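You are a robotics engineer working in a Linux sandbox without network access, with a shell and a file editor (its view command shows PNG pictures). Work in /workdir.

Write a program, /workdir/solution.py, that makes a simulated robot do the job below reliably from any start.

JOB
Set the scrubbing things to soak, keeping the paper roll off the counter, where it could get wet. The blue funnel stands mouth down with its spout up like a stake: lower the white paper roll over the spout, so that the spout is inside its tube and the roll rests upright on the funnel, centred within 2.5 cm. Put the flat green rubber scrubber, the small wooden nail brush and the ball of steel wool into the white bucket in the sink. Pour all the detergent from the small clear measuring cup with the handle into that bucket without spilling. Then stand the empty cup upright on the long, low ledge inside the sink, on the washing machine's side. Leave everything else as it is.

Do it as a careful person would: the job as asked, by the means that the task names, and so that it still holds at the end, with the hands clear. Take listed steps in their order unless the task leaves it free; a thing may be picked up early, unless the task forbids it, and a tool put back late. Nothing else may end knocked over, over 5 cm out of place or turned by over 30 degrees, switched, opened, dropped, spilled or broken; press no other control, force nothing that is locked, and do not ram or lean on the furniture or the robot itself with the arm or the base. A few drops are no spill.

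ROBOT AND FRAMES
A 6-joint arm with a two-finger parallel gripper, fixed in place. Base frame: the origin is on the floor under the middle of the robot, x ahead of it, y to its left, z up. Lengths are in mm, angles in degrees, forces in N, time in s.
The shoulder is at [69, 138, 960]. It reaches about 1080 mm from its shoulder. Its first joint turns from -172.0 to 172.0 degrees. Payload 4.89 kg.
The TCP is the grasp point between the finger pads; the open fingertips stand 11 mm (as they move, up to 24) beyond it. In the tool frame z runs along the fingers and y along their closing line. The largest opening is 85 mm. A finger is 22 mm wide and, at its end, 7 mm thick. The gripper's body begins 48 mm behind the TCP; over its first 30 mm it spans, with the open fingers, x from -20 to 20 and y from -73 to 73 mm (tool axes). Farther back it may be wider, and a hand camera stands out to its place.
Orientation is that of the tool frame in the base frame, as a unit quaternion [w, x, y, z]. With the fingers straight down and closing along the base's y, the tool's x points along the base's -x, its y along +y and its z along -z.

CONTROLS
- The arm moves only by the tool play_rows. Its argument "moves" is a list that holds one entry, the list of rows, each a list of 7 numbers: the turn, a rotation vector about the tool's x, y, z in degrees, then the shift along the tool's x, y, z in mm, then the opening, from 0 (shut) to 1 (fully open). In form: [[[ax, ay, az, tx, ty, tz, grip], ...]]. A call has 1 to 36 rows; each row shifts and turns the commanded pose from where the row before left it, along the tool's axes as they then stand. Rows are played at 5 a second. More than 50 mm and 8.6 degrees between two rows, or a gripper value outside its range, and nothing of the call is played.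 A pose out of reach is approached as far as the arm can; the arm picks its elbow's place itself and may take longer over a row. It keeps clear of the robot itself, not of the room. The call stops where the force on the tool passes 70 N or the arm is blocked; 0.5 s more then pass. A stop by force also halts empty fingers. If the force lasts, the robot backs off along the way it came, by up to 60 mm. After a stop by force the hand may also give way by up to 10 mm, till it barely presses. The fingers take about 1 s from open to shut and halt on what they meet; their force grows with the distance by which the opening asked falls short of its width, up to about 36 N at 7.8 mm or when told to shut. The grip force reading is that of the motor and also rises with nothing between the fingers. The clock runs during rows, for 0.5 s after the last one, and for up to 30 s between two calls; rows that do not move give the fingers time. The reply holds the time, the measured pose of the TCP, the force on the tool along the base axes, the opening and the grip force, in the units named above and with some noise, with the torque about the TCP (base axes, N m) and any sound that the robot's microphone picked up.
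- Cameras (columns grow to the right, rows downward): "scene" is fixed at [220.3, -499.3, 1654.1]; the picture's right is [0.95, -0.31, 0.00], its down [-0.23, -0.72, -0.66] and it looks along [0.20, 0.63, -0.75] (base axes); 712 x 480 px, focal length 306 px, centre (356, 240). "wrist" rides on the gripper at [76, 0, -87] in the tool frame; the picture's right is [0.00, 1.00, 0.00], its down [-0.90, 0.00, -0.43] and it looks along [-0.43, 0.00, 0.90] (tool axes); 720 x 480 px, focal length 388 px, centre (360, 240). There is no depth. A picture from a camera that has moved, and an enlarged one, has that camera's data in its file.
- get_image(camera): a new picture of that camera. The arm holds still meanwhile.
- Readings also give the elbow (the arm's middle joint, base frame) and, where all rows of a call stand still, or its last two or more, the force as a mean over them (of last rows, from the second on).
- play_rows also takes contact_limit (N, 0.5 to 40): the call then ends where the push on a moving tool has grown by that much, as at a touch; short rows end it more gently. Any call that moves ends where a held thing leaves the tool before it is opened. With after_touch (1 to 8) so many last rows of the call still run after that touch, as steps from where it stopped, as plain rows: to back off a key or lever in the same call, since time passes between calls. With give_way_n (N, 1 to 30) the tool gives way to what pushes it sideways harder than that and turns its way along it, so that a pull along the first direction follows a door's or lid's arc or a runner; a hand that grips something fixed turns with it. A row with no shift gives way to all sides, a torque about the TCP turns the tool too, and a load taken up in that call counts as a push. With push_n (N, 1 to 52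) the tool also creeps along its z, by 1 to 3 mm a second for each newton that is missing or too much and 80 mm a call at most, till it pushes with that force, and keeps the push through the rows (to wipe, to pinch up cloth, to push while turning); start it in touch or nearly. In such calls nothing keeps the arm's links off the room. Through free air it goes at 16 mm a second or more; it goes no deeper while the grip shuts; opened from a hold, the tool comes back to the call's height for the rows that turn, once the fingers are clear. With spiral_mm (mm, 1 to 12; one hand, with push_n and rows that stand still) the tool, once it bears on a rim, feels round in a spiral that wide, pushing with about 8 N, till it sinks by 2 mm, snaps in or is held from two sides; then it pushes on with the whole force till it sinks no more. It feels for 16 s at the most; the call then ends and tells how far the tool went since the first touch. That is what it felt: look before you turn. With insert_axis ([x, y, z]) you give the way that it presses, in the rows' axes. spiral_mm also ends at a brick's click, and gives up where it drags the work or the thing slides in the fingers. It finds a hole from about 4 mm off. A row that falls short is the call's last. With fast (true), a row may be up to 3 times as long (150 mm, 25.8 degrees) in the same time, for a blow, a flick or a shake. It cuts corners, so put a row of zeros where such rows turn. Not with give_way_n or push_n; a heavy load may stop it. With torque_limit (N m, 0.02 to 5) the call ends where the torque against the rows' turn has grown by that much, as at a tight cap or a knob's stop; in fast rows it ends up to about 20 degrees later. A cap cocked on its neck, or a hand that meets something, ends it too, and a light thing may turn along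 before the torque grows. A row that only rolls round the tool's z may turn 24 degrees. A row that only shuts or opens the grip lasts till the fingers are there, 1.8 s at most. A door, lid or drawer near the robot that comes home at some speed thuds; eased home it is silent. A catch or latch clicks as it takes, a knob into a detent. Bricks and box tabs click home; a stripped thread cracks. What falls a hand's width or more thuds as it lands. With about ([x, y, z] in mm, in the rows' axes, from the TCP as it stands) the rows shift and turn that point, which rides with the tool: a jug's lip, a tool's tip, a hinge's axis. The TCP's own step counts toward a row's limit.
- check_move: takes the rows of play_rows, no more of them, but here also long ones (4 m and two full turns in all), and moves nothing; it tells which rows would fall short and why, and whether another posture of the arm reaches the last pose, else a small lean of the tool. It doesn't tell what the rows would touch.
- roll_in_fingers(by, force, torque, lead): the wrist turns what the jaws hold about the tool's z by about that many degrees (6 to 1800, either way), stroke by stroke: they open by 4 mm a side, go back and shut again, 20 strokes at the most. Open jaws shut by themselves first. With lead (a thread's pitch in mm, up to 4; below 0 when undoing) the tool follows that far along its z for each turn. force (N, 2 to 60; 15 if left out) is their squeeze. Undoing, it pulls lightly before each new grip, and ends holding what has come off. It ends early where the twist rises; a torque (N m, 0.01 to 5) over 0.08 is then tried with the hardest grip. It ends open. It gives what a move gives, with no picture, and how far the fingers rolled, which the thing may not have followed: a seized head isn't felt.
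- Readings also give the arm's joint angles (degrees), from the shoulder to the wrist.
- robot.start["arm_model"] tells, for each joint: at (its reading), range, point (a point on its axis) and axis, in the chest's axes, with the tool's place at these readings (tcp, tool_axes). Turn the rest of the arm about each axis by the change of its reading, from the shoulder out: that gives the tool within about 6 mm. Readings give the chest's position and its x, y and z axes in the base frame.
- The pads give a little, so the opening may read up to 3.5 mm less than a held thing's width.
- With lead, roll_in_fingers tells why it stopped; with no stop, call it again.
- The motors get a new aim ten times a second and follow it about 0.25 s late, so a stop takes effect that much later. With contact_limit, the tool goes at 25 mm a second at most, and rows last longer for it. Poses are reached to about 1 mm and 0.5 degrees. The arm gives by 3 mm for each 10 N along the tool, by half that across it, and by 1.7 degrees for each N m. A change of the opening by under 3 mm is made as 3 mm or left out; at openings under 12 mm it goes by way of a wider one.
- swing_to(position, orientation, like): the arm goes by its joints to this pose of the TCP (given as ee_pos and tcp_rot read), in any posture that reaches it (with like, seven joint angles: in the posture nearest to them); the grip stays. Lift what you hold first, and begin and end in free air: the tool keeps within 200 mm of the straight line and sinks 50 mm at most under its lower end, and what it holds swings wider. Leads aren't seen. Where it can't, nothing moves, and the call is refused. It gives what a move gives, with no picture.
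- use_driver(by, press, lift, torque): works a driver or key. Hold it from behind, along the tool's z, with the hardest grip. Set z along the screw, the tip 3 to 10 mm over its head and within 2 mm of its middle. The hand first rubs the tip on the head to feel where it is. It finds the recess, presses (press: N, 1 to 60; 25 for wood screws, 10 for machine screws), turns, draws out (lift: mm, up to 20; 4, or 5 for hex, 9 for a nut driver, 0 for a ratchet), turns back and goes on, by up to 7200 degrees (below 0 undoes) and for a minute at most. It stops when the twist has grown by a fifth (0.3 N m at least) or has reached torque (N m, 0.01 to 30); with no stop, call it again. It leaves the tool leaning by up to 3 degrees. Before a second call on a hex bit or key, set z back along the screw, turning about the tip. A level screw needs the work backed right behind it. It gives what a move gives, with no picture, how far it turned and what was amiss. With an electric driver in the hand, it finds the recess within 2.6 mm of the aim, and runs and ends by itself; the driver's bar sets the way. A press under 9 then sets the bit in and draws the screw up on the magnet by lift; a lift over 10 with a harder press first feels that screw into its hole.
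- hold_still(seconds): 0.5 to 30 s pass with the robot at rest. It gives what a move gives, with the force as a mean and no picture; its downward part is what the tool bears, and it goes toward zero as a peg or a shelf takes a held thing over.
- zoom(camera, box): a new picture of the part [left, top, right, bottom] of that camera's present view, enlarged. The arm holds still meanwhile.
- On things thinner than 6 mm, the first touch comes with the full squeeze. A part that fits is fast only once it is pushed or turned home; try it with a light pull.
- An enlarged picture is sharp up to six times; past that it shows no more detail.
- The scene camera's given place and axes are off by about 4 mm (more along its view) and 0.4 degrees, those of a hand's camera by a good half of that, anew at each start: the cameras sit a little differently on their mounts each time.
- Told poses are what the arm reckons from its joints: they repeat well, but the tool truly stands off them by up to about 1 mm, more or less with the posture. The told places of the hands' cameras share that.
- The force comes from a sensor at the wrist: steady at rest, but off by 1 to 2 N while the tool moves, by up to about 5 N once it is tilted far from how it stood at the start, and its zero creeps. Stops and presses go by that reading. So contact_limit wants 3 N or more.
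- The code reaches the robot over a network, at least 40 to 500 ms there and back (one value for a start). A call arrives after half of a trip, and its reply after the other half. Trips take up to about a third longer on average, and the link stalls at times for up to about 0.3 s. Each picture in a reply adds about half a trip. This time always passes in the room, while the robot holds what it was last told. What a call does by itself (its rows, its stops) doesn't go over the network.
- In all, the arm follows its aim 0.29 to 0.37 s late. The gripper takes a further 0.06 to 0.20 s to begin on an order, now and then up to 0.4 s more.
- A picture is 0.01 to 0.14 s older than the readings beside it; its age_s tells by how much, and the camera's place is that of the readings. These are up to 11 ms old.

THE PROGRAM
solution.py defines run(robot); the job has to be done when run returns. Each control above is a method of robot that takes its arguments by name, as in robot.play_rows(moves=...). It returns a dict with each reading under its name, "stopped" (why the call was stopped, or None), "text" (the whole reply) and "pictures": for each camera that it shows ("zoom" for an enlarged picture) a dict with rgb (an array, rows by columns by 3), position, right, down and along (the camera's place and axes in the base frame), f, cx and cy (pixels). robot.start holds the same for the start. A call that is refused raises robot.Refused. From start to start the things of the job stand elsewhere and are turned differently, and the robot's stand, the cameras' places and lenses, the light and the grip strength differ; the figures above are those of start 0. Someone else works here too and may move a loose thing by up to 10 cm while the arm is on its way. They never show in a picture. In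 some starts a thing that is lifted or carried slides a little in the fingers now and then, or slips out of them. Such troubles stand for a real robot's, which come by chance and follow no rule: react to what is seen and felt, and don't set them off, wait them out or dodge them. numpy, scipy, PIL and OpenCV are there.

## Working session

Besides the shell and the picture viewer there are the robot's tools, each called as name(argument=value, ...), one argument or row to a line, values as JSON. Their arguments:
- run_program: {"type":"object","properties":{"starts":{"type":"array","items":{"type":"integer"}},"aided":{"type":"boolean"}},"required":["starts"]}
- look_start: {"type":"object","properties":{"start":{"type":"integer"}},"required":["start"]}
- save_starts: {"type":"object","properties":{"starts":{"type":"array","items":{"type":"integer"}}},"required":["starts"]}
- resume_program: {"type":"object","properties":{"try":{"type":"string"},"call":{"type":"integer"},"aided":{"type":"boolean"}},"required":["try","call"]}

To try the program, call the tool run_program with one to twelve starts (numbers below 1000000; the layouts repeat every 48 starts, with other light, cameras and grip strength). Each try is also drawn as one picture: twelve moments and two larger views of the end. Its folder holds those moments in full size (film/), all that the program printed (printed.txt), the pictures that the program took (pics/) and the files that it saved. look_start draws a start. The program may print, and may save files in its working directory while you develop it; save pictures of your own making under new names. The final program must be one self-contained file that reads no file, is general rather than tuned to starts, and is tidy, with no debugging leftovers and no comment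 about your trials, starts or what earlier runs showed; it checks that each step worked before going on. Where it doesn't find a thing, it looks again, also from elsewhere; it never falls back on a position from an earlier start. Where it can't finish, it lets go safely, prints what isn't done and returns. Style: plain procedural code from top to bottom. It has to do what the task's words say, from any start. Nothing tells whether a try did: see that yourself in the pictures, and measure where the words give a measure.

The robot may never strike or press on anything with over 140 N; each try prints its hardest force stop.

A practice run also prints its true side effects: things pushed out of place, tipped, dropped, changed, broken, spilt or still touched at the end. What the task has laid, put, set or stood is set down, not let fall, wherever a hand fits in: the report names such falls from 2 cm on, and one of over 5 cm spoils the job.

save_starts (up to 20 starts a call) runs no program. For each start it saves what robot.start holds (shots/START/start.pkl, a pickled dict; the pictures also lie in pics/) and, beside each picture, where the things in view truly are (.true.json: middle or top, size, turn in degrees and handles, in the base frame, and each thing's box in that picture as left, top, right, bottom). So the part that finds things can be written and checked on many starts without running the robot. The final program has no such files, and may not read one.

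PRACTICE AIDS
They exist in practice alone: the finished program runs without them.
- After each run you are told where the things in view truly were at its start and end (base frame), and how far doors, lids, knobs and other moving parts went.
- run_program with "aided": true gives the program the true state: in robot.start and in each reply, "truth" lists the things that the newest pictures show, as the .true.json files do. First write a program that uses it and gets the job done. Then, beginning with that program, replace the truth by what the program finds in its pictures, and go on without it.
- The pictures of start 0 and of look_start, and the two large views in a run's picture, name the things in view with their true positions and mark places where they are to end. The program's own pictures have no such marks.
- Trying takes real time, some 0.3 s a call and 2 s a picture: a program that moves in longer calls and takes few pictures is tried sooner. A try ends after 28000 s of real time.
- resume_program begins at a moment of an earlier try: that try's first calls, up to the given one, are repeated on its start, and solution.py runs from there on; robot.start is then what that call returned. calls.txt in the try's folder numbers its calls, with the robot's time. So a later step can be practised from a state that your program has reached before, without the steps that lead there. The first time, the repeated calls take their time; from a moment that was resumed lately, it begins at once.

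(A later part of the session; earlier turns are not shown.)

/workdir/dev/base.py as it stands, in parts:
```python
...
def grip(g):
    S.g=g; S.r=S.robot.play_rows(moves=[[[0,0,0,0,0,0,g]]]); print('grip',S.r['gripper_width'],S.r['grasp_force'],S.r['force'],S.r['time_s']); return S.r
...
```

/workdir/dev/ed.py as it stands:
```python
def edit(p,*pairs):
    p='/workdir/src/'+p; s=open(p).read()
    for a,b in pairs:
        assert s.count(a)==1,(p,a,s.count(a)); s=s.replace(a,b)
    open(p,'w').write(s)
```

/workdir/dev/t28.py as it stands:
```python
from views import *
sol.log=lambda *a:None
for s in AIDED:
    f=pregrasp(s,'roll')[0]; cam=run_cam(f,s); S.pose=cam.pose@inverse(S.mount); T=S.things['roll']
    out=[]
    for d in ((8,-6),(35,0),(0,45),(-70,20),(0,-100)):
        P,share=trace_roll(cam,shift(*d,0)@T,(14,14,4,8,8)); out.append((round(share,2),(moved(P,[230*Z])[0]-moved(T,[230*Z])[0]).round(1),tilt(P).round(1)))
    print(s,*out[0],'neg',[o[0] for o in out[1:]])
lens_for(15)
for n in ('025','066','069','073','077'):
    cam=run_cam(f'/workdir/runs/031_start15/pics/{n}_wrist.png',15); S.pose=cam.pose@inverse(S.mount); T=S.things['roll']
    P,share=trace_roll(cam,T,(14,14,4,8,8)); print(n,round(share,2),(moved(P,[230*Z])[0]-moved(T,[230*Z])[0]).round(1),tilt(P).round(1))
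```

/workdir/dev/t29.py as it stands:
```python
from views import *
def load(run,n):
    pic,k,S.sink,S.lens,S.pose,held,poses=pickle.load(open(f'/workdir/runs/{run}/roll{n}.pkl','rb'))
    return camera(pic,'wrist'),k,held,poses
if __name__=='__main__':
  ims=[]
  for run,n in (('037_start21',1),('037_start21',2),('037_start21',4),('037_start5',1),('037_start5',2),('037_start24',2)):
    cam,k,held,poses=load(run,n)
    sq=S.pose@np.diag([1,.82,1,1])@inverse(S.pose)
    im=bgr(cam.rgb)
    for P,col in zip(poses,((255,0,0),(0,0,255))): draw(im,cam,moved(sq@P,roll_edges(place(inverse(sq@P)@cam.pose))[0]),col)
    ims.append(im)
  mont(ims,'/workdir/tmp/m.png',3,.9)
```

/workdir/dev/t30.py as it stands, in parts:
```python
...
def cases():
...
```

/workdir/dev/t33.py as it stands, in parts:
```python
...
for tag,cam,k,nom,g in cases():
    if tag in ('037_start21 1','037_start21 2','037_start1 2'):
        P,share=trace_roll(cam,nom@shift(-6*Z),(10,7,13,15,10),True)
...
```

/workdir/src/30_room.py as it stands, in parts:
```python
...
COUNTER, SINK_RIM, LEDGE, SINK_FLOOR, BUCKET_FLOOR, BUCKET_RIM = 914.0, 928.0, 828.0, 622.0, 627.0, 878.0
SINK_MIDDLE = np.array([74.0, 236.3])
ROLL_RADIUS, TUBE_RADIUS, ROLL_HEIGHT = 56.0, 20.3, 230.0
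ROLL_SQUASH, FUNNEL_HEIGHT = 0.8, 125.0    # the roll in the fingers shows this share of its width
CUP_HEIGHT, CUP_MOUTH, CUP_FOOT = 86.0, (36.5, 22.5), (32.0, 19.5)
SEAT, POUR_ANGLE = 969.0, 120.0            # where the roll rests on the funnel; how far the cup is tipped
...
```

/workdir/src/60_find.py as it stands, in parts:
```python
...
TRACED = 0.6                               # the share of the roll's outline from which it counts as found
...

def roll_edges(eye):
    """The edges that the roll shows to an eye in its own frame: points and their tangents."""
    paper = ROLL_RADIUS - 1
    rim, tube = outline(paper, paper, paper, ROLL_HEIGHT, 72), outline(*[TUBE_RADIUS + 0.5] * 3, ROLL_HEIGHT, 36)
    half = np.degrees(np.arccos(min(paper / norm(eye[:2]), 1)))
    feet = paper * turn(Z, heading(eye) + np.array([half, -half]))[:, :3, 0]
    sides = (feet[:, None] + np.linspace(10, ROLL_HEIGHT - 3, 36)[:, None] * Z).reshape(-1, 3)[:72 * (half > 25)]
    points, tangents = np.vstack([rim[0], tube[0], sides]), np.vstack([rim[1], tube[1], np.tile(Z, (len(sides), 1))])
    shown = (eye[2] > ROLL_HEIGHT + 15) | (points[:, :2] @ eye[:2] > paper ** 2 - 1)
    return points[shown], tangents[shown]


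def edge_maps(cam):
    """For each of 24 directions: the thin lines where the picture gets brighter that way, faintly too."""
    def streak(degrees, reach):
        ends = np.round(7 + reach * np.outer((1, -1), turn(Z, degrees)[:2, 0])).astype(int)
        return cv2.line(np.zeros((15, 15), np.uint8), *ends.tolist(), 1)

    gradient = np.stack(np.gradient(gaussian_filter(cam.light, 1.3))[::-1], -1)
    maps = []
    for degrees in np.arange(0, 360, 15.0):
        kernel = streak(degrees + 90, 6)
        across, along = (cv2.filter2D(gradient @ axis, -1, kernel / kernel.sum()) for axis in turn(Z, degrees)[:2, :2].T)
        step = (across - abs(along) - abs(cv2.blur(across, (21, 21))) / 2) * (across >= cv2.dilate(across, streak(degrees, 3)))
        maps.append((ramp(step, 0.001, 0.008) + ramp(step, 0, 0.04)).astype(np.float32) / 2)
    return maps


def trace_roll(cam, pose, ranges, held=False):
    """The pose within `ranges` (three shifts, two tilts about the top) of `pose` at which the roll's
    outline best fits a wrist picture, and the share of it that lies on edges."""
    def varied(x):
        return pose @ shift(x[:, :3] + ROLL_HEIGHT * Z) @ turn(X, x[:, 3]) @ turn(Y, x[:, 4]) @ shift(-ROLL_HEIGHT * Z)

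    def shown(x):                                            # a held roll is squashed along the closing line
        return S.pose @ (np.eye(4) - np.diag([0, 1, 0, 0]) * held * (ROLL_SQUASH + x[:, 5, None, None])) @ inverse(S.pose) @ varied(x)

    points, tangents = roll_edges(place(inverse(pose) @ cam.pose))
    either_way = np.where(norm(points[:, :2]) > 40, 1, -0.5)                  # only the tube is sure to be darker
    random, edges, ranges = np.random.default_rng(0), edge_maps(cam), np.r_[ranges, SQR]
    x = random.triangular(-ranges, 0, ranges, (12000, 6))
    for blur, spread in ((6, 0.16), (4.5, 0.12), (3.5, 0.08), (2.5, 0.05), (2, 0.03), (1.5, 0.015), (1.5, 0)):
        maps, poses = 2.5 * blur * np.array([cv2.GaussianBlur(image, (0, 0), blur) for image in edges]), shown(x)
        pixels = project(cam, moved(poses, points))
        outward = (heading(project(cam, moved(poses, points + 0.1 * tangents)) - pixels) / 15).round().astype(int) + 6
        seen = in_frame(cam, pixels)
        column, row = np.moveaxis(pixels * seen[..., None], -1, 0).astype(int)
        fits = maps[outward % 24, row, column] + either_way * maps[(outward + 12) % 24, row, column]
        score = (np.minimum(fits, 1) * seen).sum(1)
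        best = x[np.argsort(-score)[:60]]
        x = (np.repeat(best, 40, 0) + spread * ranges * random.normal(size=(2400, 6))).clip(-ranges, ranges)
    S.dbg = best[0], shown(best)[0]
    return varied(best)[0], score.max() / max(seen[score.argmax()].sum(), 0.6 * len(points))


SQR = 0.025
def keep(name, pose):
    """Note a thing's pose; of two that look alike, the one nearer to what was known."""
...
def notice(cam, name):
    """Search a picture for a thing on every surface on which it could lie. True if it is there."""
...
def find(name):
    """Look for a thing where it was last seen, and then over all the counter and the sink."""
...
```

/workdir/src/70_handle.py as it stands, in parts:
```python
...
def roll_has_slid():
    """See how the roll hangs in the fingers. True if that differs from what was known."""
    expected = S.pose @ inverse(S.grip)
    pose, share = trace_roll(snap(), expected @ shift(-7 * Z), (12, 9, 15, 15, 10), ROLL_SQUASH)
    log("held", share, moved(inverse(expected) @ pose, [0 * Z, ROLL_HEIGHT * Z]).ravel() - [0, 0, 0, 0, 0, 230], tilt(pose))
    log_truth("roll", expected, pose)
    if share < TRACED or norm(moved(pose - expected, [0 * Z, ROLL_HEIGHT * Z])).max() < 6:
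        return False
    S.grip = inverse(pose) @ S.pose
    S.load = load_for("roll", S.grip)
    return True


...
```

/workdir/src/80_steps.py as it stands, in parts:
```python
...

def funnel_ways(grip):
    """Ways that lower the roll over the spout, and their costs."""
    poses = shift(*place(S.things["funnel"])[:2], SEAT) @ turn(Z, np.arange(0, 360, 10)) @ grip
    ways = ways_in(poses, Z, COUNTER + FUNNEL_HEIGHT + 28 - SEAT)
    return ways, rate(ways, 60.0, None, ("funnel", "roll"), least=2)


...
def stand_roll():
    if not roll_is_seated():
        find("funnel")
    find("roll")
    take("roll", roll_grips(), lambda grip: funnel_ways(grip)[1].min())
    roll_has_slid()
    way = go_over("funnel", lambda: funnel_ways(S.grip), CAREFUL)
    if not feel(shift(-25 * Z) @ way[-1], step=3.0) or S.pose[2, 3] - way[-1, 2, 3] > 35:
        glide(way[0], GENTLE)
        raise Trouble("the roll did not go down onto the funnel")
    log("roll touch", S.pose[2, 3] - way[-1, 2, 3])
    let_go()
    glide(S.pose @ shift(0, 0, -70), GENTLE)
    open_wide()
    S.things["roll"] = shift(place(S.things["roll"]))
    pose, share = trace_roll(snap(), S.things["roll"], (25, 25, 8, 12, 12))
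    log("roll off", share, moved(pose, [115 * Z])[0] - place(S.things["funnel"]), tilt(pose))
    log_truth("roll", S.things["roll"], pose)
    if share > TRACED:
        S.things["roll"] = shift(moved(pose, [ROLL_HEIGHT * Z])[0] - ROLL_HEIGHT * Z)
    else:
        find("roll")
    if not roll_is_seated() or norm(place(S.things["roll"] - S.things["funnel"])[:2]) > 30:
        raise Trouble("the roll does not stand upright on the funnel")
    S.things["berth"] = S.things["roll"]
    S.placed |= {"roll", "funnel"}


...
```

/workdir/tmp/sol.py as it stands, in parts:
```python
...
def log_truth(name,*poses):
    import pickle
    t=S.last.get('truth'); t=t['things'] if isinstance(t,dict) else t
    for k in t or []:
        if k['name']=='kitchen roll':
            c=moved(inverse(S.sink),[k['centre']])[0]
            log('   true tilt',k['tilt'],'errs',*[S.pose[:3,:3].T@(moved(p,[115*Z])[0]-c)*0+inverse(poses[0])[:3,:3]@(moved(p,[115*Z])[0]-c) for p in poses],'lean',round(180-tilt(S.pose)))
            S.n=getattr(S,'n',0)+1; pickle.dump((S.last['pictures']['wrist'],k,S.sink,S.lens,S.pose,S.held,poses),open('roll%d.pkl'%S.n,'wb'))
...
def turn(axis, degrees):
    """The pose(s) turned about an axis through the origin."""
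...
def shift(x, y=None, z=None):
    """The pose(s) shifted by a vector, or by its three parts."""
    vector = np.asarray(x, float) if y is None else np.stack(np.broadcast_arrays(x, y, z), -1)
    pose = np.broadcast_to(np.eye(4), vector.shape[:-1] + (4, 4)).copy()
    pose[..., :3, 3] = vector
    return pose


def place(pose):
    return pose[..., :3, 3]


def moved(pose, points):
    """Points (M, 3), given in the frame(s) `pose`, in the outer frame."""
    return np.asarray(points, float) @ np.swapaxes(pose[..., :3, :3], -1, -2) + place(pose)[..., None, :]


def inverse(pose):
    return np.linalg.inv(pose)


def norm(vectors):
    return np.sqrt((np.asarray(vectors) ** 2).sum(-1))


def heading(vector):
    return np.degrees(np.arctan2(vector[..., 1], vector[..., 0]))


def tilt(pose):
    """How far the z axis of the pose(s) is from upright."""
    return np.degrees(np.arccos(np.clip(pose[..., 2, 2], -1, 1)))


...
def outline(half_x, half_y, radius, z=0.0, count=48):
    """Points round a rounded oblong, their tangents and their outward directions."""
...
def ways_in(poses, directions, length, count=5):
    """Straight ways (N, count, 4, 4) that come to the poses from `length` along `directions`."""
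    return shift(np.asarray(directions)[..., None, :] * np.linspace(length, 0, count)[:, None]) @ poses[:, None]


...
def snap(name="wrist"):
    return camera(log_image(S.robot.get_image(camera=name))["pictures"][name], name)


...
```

View /workdir/tmp/m.png

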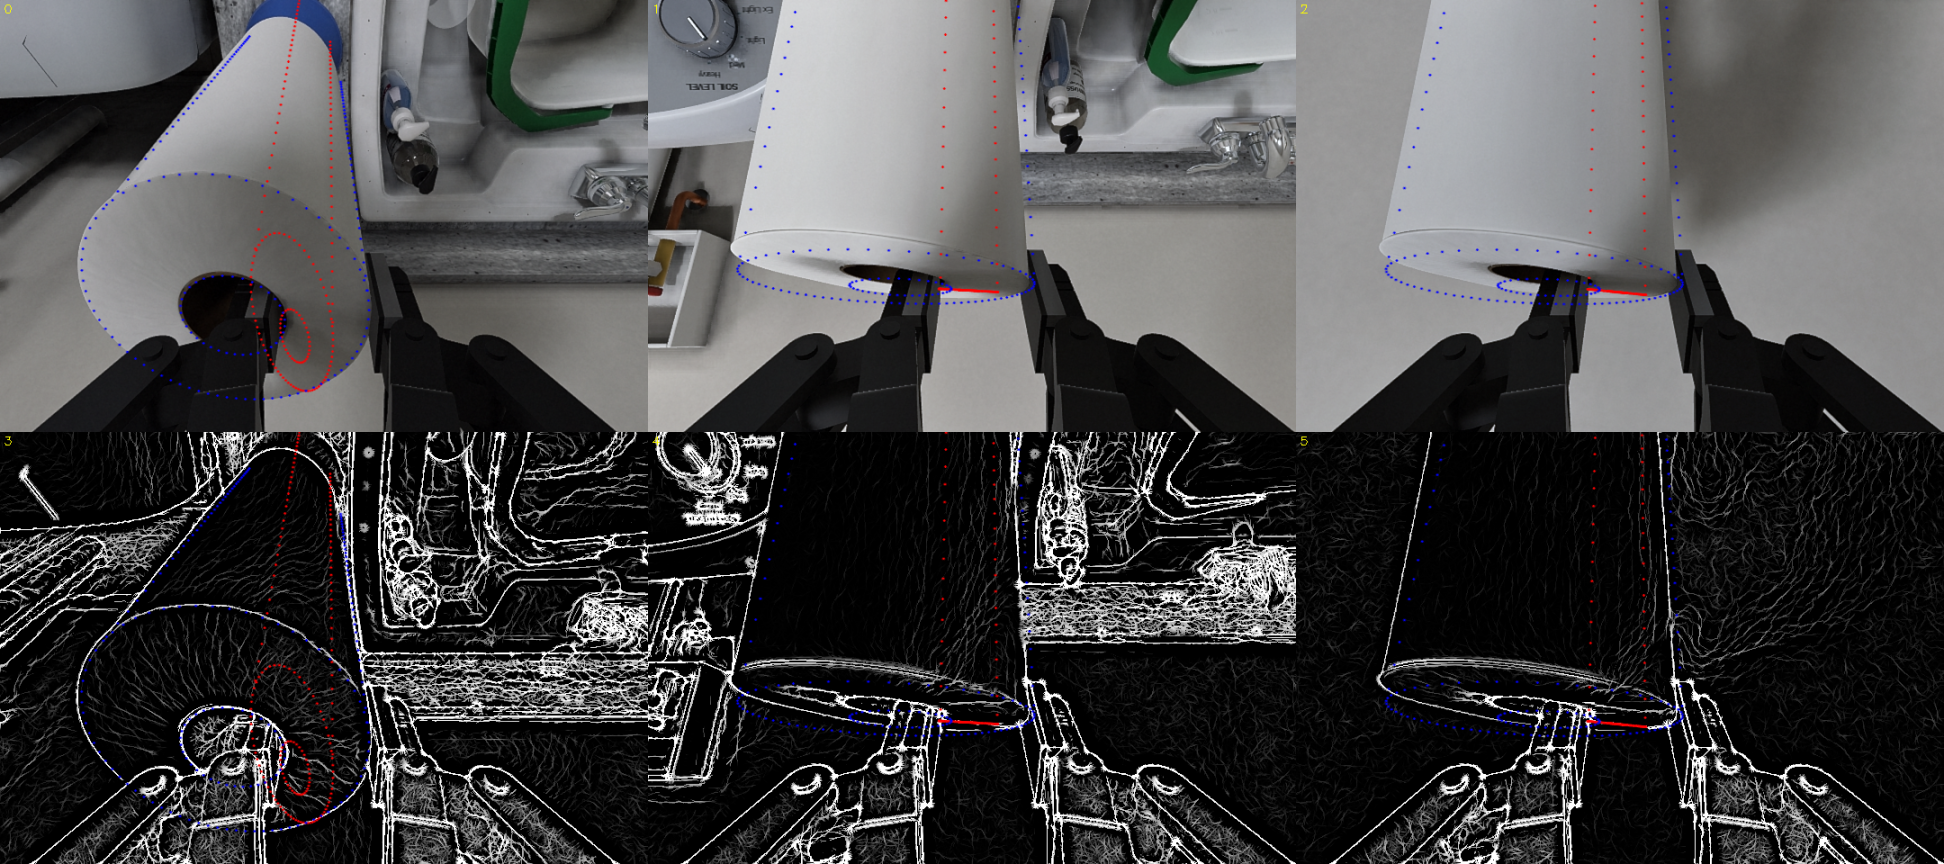

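```bash
cd /workdir/dev; sed -i 's/^ROLL_SQUASH, FUNNEL_HEIGHT.*/ROLL_SQUASH, FUNNEL_HEIGHT = 0.19, 125.0   # in the fingers, the roll loses this share of its width/' ../src/30_room.py; OMP_NUM_THREADS=1 python3 t30.py | sed 's/037_start//; s/nom err/n/'
```

```text
1 1 lean 12 0.63 n [-1.  2. -0.] err [-3.  1.  0.] tilt 1 1 top [-0.  1.  1.] sq 0.007
1 2 lean 12 0.66 n [-1.  1. -0.] err [-5.  2.  1.] tilt 1 1 top [-2.  1.  1.] sq 0.010
15 1 lean 55 0.70 n [-1.  1.  1.] err [-1.  1. -0.] tilt 1 1 top [ 1.  2. -2.] sq 0.001
15 2 lean 55 0.77 n [-0.  2.  3.] err [-2.  0.  0.] tilt 1 1 top [ 0.  1. -2.] sq 0.008
21 1 lean 45 0.51 n [ 2. -2.  4.] err [3. 2. 0.] tilt 4 2 top [ 0. -3. -4.] sq -0.009
21 2 lean 45 0.50 n [ 2. -2.  4.] err [2. 2. 0.] tilt 7 7 top [ 1. -3. -4.] sq -0.011
21 3 lean 45 0.51 n [ 3. -2.  4.] err [ 4.  2. -0.] tilt 9 10 top [ 1. -2. -4.] sq -0.014
21 4 lean 45 0.51 n [ 2. -2.  3.] err [ 2.  3. -1.] tilt 8 8 top [ 1. -2. -4.] sq -0.011
21 6 lean 45 0.59 n [-14. -16.  -2.] err [1. 2. 1.] tilt 11 11 top [0. 1. 1.] sq -0.011
21 7 lean 45 0.57 n [-8. 12. -1.] err [-0. -2.  0.] tilt 9 8 top [-0.  1.  0.] sq 0.010
21 8 lean 45 0.58 n [-7. 12. -0.] err [ 0. -1.  1.] tilt 1 0 top [-1.  0.  0.] sq 0.013
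24 1 lean 24 0.54 n [-1.  2.  0.] err [-5.  1.  0.] tilt 1 0 top [-3. -1.  0.] sq 0.021
24 2 lean 24 0.62 n [-1.  1.  0.] err [-1. -1. -0.] tilt 1 1 top [ 1. -0. -0.] sq 0.020
24 3 lean 24 0.61 n [-2.  1. -0.] err [-2. -1. -1.] tilt 1 1 top [ 0. -1. -0.] sq 0.017
30 1 lean 35 0.62 n [-7. -0.  4.] err [-3.  1.  0.] tilt 2 3 top [-1.  1. -4.] sq -0.016
30 2 lean 35 0.65 n [ 0. -0. -1.] err [-1.  1.  0.] tilt 1 1 top [-2.  0.  1.] sq -0.003
30 3 lean 35 0.55 n [-2. -1. -0.] err [-1.  1.  0.] tilt 1 2 top [-1.  1.  1.] sq -0.006
5 1 lean 0 0.56 n [ 1.  1. -0.] err [ 3. -2. -2.] tilt 2 1 top [ 1. -0. -1.] sq 0.011
5 2 lean 0 0.56 n [1. 1. 1.] err [ 2.  0. -1.] tilt 1 1 top [ 1. -1. -2.] sq 0.008
5 3 lean 0 0.56 n [ 1.  1. -1.] err [ 3. -2. -2.] tilt 1 0 top [ 1. -1. -0.] sq 0.007
5 4 lean 0 0.61 n [ 1.  1. -1.] err [ 3. -1. -1.] tilt 1 1 top [ 2. -2.  0.] sq 0.008
5 5 lean 0 0.51 n [0. 1. 1.] err [1. 1. 3.] tilt 1 0 top [ 0. -2.  2.] sq 0.021
5 6 lean 0 0.58 n [-0.  0.  1.] err [ 0. -2. -1.] tilt 1 1 top [ 0. -3. -2.] sq -0.003
9 1 lean 35 0.61 n [-0.  2. -1.] err [ 1. -1. -2.] tilt 1 1 top [ 1. -1. -1.] sq 0.001
9 2 lean 35 0.61 n [-1.  2. -1.] err [ 1.  0. -3.] tilt 1 1 top [ 2.  1. -2.] sq -0.012
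033_start30 lean 35 0.61 n [ 6.  7. 11.] err [-5.  2.  0.] tilt 6 6 top [ -4.   5. -11.] sq 0.013
034_start30 lean 35 0.57 n [ 4. 15. 14.] err [-7.  6. -0.] tilt 8 9 top [ -2.   3. -15.] sq -0.018
035_start15 lean 55 0.66 n [ -8. -20.  10.] err [1. 2. 0.] tilt 12 11 top [  7.  -2. -12.] sq -0.012
036_start9 lean 35 0.58 n [-9. -3.  2.] err [ 3. -0. -2.] tilt 4 4 top [ 4. -0. -4.] sq -0.023
[-0.2  0.5 -0.2] [2.8 1.8 1.1]
```

```bash
cd /workdir/dev; cat > /tmp/e3.py <<'E'
import sys; sys.path.insert(0,'/workdir/dev')
from ed import edit
p='/workdir/src/60_find.py'; s=open(p).read()
a=s.index('def roll_edges'); b=s.index('def edge_maps')
s=s[:a]+'''def roll_edges(eye):
    """The edges that the roll shows to an eye in its own frame: points and their tangents."""
    paper, tube = ROLL_RADIUS - 1, TUBE_RADIUS + 0.5
    half = np.degrees(np.arccos(min(paper / norm(eye[:2]), 1)))
    feet = paper * turn(Z, heading(eye) + np.array([half, -half]))[:, :3, 0]
    parts = [outline(r, r, r, z, count)[:2] for r, z, count in ((paper, ROLL_HEIGHT, 72), (tube, ROLL_HEIGHT, 36), (paper, 0, 48))]
    parts += [(foot + np.linspace(10, ROLL_HEIGHT - 3, 36)[:, None] * Z, np.tile(Z, (36, 1))) for foot in feet if half > 25]
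    points, tangents = (np.vstack(part) for part in zip(*parts))
    shown = (points[:, :2] @ eye[:2] > paper ** 2 - 1) | (points[:, 2] == ROLL_HEIGHT) & (eye[2] > ROLL_HEIGHT + 15)
    return points[shown], tangents[shown]


'''+s[b:]
s=s.replace('SQR = 0.025\n','').replace('np.r_[ranges, SQR]','np.r_[ranges, 0.02]').replace('0.6 * len(points)','0.5 * len(points)')
open(p,'w').write(s)
edit('70_handle.py',
('''    pose, share = trace_roll(snap(), expected @ shift(-7 * Z), (12, 9, 15, 15, 10), ROLL_SQUASH)
''','''    pose, share = trace_roll(snap(), expected @ shift(-5 * Z), (10, 7, 14, 15, 10), True)
'''),
('''    if share < TRACED or norm(moved(pose - expected, [0 * Z, ROLL_HEIGHT * Z])).max() < 6:
''','''    if share < TRACED or norm(place(inverse(expected) @ pose) / [10, 6.5, 10]) < 1:
'''))
edit('80_steps.py',
('''def funnel_ways(grip):
    """Ways that lower the roll over the spout, and their costs."""
    poses = shift(*place(S.things["funnel"])[:2], SEAT) @ turn(Z, np.arange(0, 360, 10)) @ grip
    ways = ways_in(poses, Z, COUNTER + FUNNEL_HEIGHT + 28 - SEAT)
''','''def swung(grip, sideways):
    """The grip on a roll that has swung about its top, its foot moving along the closing line."""
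    return shift(ROLL_HEIGHT * Z) @ turn(X, -np.degrees(sideways / ROLL_HEIGHT)) @ shift(-ROLL_HEIGHT * Z) @ grip


def funnel_ways(grip, clearance=25):
    """Ways that lower the roll over the spout, and their costs. They aim with the foot of the
    squashed tube, and put its top where it springs back to upright."""
    aim = swung(grip, -ROLL_SQUASH * inverse(grip)[1, 3] * grip[1, 1])
    poses = shift(*place(S.things["funnel"])[:2], SEAT) @ turn(Z, np.arange(0, 360, 10)) @ aim
    ways = ways_in(poses, Z, COUNTER + FUNNEL_HEIGHT + clearance - SEAT)
'''),
('''lambda grip: funnel_ways(grip)[1].min())
''','''lambda grip: min(funnel_ways(grip, 45)[1].min(), 4 + funnel_ways(grip)[1].min()))
    S.grip = swung(S.grip, ROLL_SAG * np.sign(S.grip[1, 3]))
'''),
('''    S.things["roll"] = shift(place(S.things["roll"]))
    pose, share = trace_roll(snap(), S.things["roll"], (25, 25, 8, 12, 12))
    log("roll off", share, moved(pose, [115 * Z])[0] - place(S.things["funnel"]), tilt(pose))
    log_truth("roll", S.things["roll"], pose)
    if share > TRACED:
        S.things["roll"] = shift(moved(pose, [ROLL_HEIGHT * Z])[0] - ROLL_HEIGHT * Z)
    else:
        find("roll")
''','''    S.things["roll"] = shift(*place(S.things["funnel"])[:2], SEAT)
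    if not notice(snap(), "roll"):
        find("roll")
    log("roll off", place(S.things["roll"]) - place(S.things["funnel"]))
    log_truth("roll", S.things["roll"])
'''))
edit('30_room.py',("""ROLL_RADIUS, TUBE_RADIUS, ROLL_HEIGHT = 56.0, 20.3, 230.0
ROLL_SQUASH, FUNNEL_HEIGHT = 0.19, 125.0   # in the fingers, the roll loses this share of its width
""","""ROLL_RADIUS, TUBE_RADIUS, ROLL_HEIGHT, FUNNEL_HEIGHT = 56.0, 20.3, 230.0, 125.0
ROLL_SQUASH, ROLL_SAG = 0.19, 3.0          # in the fingers: the share of its width lost; how far its foot swings in
"""))
E
python3 /tmp/e3.py; cat > t30b.py <<'E'
from t30 import *
E=[];neg=[]
for tag,cam,k,nom,g in cases():
    c=moved(inverse(S.sink),[k['centre']])[0]; ex=S.pose@inverse(swung(g,3*np.sign(g[1,3])))
    P,share=trace_roll(cam,ex@shift(-5*Z),(10,7,14,15,10),True)
    R=nom[:3,:3].T; e=R@(moved(P,[115*Z])[0]-c); E.append(e); sg=[1,np.sign(g[1,3]),1]
    print(tag[9:],'L',round(180-tilt(g)),'%.2f'%share,'n',((R@(moved(ex,[115*Z])[0]-c))*sg).round(),'err',(e*sg).round(),'foot',(place(inverse(ex)@P)*sg).round(),'%.1f'%norm(place(inverse(ex)@P)/[10,6.5,10]))
    neg.append(trace_roll(cam,ex@shift(0,45*sg[1],-5),(10,7,14,15,10),True)[1])
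print(np.mean(E,0),np.std(E,0)); print(np.round(np.sort(neg)*100))
E
OMP_NUM_THREADS=1 python3 t30b.py & sed -i 's/\[o\[0\] for o in out\[1:\]\]/np.array([100*o[0] for o in out[1:]])/' t28.py;  OMP_NUM_THREADS=1 python3 t28.py > /tmp/o28; wait; cat /tmp/o28
```

```text
1 1 L 12 0.62 n [-1.  3. -0.] err [-3.  1.  1.] foot [-2. -5.  1.] 0.9
1 2 L 12 0.66 n [-1.  3. -0.] err [-2. -0.  1.] foot [-1. -6.  1.] 1.0
15 1 L 55 0.72 n [-1.  0.  2.] err [-2. -1. -0.] foot [-2.  0. -2.] 0.3
15 2 L 55 0.78 n [-0. -1.  3.] err [-2. -1.  0.] foot [-3.  1. -2.] 0.4
21 1 L 45 0.51 n [ 2. -0.  4.] err [3. 2. 0.] foot [ 1.  8. -3.] 1.3
21 2 L 45 0.50 n [ 2. -1.  4.] err [2. 1. 0.] foot [-1.  7. -4.] 1.1
21 3 L 45 0.50 n [ 3. -1.  4.] err [ 2.  2. -0.] foot [-2.  7. -4.] 1.2
21 4 L 45 0.51 n [ 2. -0.  3.] err [ 2.  3. -1.] foot [-1.  9. -4.] 1.4
21 6 L 45 0.59 n [-14.  17.  -2.] err [ 1. -2.  1.] foot [ 30. -37.   6.] 6.5
21 7 L 45 0.57 n [ -8. -11.  -1.] err [-0.  3.  0.] foot [16. 27.  2.] 4.5
21 8 L 45 0.57 n [ -7. -11.  -0.] err [0. 1. 1.] foot [15. 25.  2.] 4.1
24 1 L 24 0.53 n [-1.  3.  0.] err [-0. -2. -0.] foot [ 3. -9. -0.] 1.4
24 2 L 24 0.62 n [-1.  3.  0.] err [-2.  0. -0.] foot [-1. -5. -0.] 0.8
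24 3 L 24 0.59 n [-2.  3. -0.] err [-1. -2. -1.] foot [ 1. -7. -1.] 1.1
30 1 L 35 0.62 n [-7.  2.  4.] err [-4. -1.  1.] foot [ 7. -4. -3.] 1.0
30 2 L 35 0.65 n [ 0.  2. -1.] err [-1. -1.  0.] foot [-1. -5.  1.] 0.8
30 3 L 35 0.55 n [-2.  2. -0.] err [-2. -1.  1.] foot [ 3. -4.  1.] 0.7
5 1 L 0 0.54 n [ 1.  3. -0.] err [ 3. -2. -2.] foot [ 3. -8. -2.] 1.3
5 2 L 0 0.57 n [1. 3. 1.] err [ 2.  0. -1.] foot [ 1. -4. -2.] 0.7
5 3 L 0 0.54 n [ 1.  3. -1.] err [ 3. -2. -2.] foot [ 3. -8. -0.] 1.3
5 4 L 0 0.62 n [ 1.  3. -1.] err [ 3. -1. -1.] foot [ 1. -6.  0.] 0.9
5 5 L 0 0.52 n [0. 2. 1.] err [1. 0. 2.] foot [ 1. -2.  1.] 0.3
5 6 L 0 0.60 n [-0.  2.  1.] err [-0. -2. -1.] foot [-0. -4. -2.] 0.7
9 1 L 35 0.61 n [-0.  4. -1.] err [ 1. -1. -2.] foot [ 1. -8. -1.] 1.3
9 2 L 35 0.61 n [-1.  3. -1.] err [ 1. -0. -3.] foot [ 2. -8. -2.] 1.3
30 L 35 0.61 n [ 6. -5. 11.] err [-6. -2.  1.] foot [-19.  12. -10.] 2.8
30 L 35 0.57 n [  4. -13.  14.] err [-7. -5.  0.] foot [-21.  18. -13.] 3.7
15 L 55 0.68 n [ -8. -19.  10.] err [1. 1. 0.] foot [11. 42. -8.] 6.6
9 L 35 0.57 n [-9. -2.  2.] err [ 3. -0. -1.] foot [22.  4. -3.] 2.3
[-0.2  0.3 -0.2] [2.6 1.7 1. ]
[13. 16. 18. 18. 21. 22. 22. 23. 23. 24. 24. 25. 25. 26. 26. 27. 27. 28. 28. 28. 28. 28. 29. 29. 30. 30. 34. 36. 43.]
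0 0.67 [-0.4 -1.   0.4] 0.3 neg [22. 21. 22. 16.]
7 0.73 [-0.3 -0.1  0.1] 0.3 neg [29. 20. 26. 49.]
2 0.68 [-1.6  0.6 -0.9] 0.4 neg [35. 19. 19. 49.]
3 0.75 [ 0.3 -1.3 -0.9] 0.0 neg [39. 23. 27. 22.]
4 0.8 [-1.1  0.3 -0.1] 0.0 neg [37. 27. 28. 31.]
5 0.63 [0.2 0.4 0.3] 0.3 neg [24. 19. 24. 15.]
6 0.72 [ 1.7 -0.1  0.1] 0.1 neg [22. 26. 16. 15.]
8 0.76 [-0.7  0.4  0.5] 0.1 neg [19. 21. 10. 16.]
12 0.78 [ 1.   2.3 -0.3] 0.3 neg [24. 28. 15. 28.]
14 0.69 [-1.1  1.  -0.1] 0.3 neg [23. 21. 24. 28.]
025 0.82 [-0.2  0.2 -0.2] 0.2
066 0.33 [ 12.5 -15.4   0.4] 5.3
069 0.21 [14.1  0.3  1.5] 8.1
073 0.33 [ 12.5 -15.4   0.6] 5.0
077 0.22 [12.6  6.9  4. ] 2.5
```

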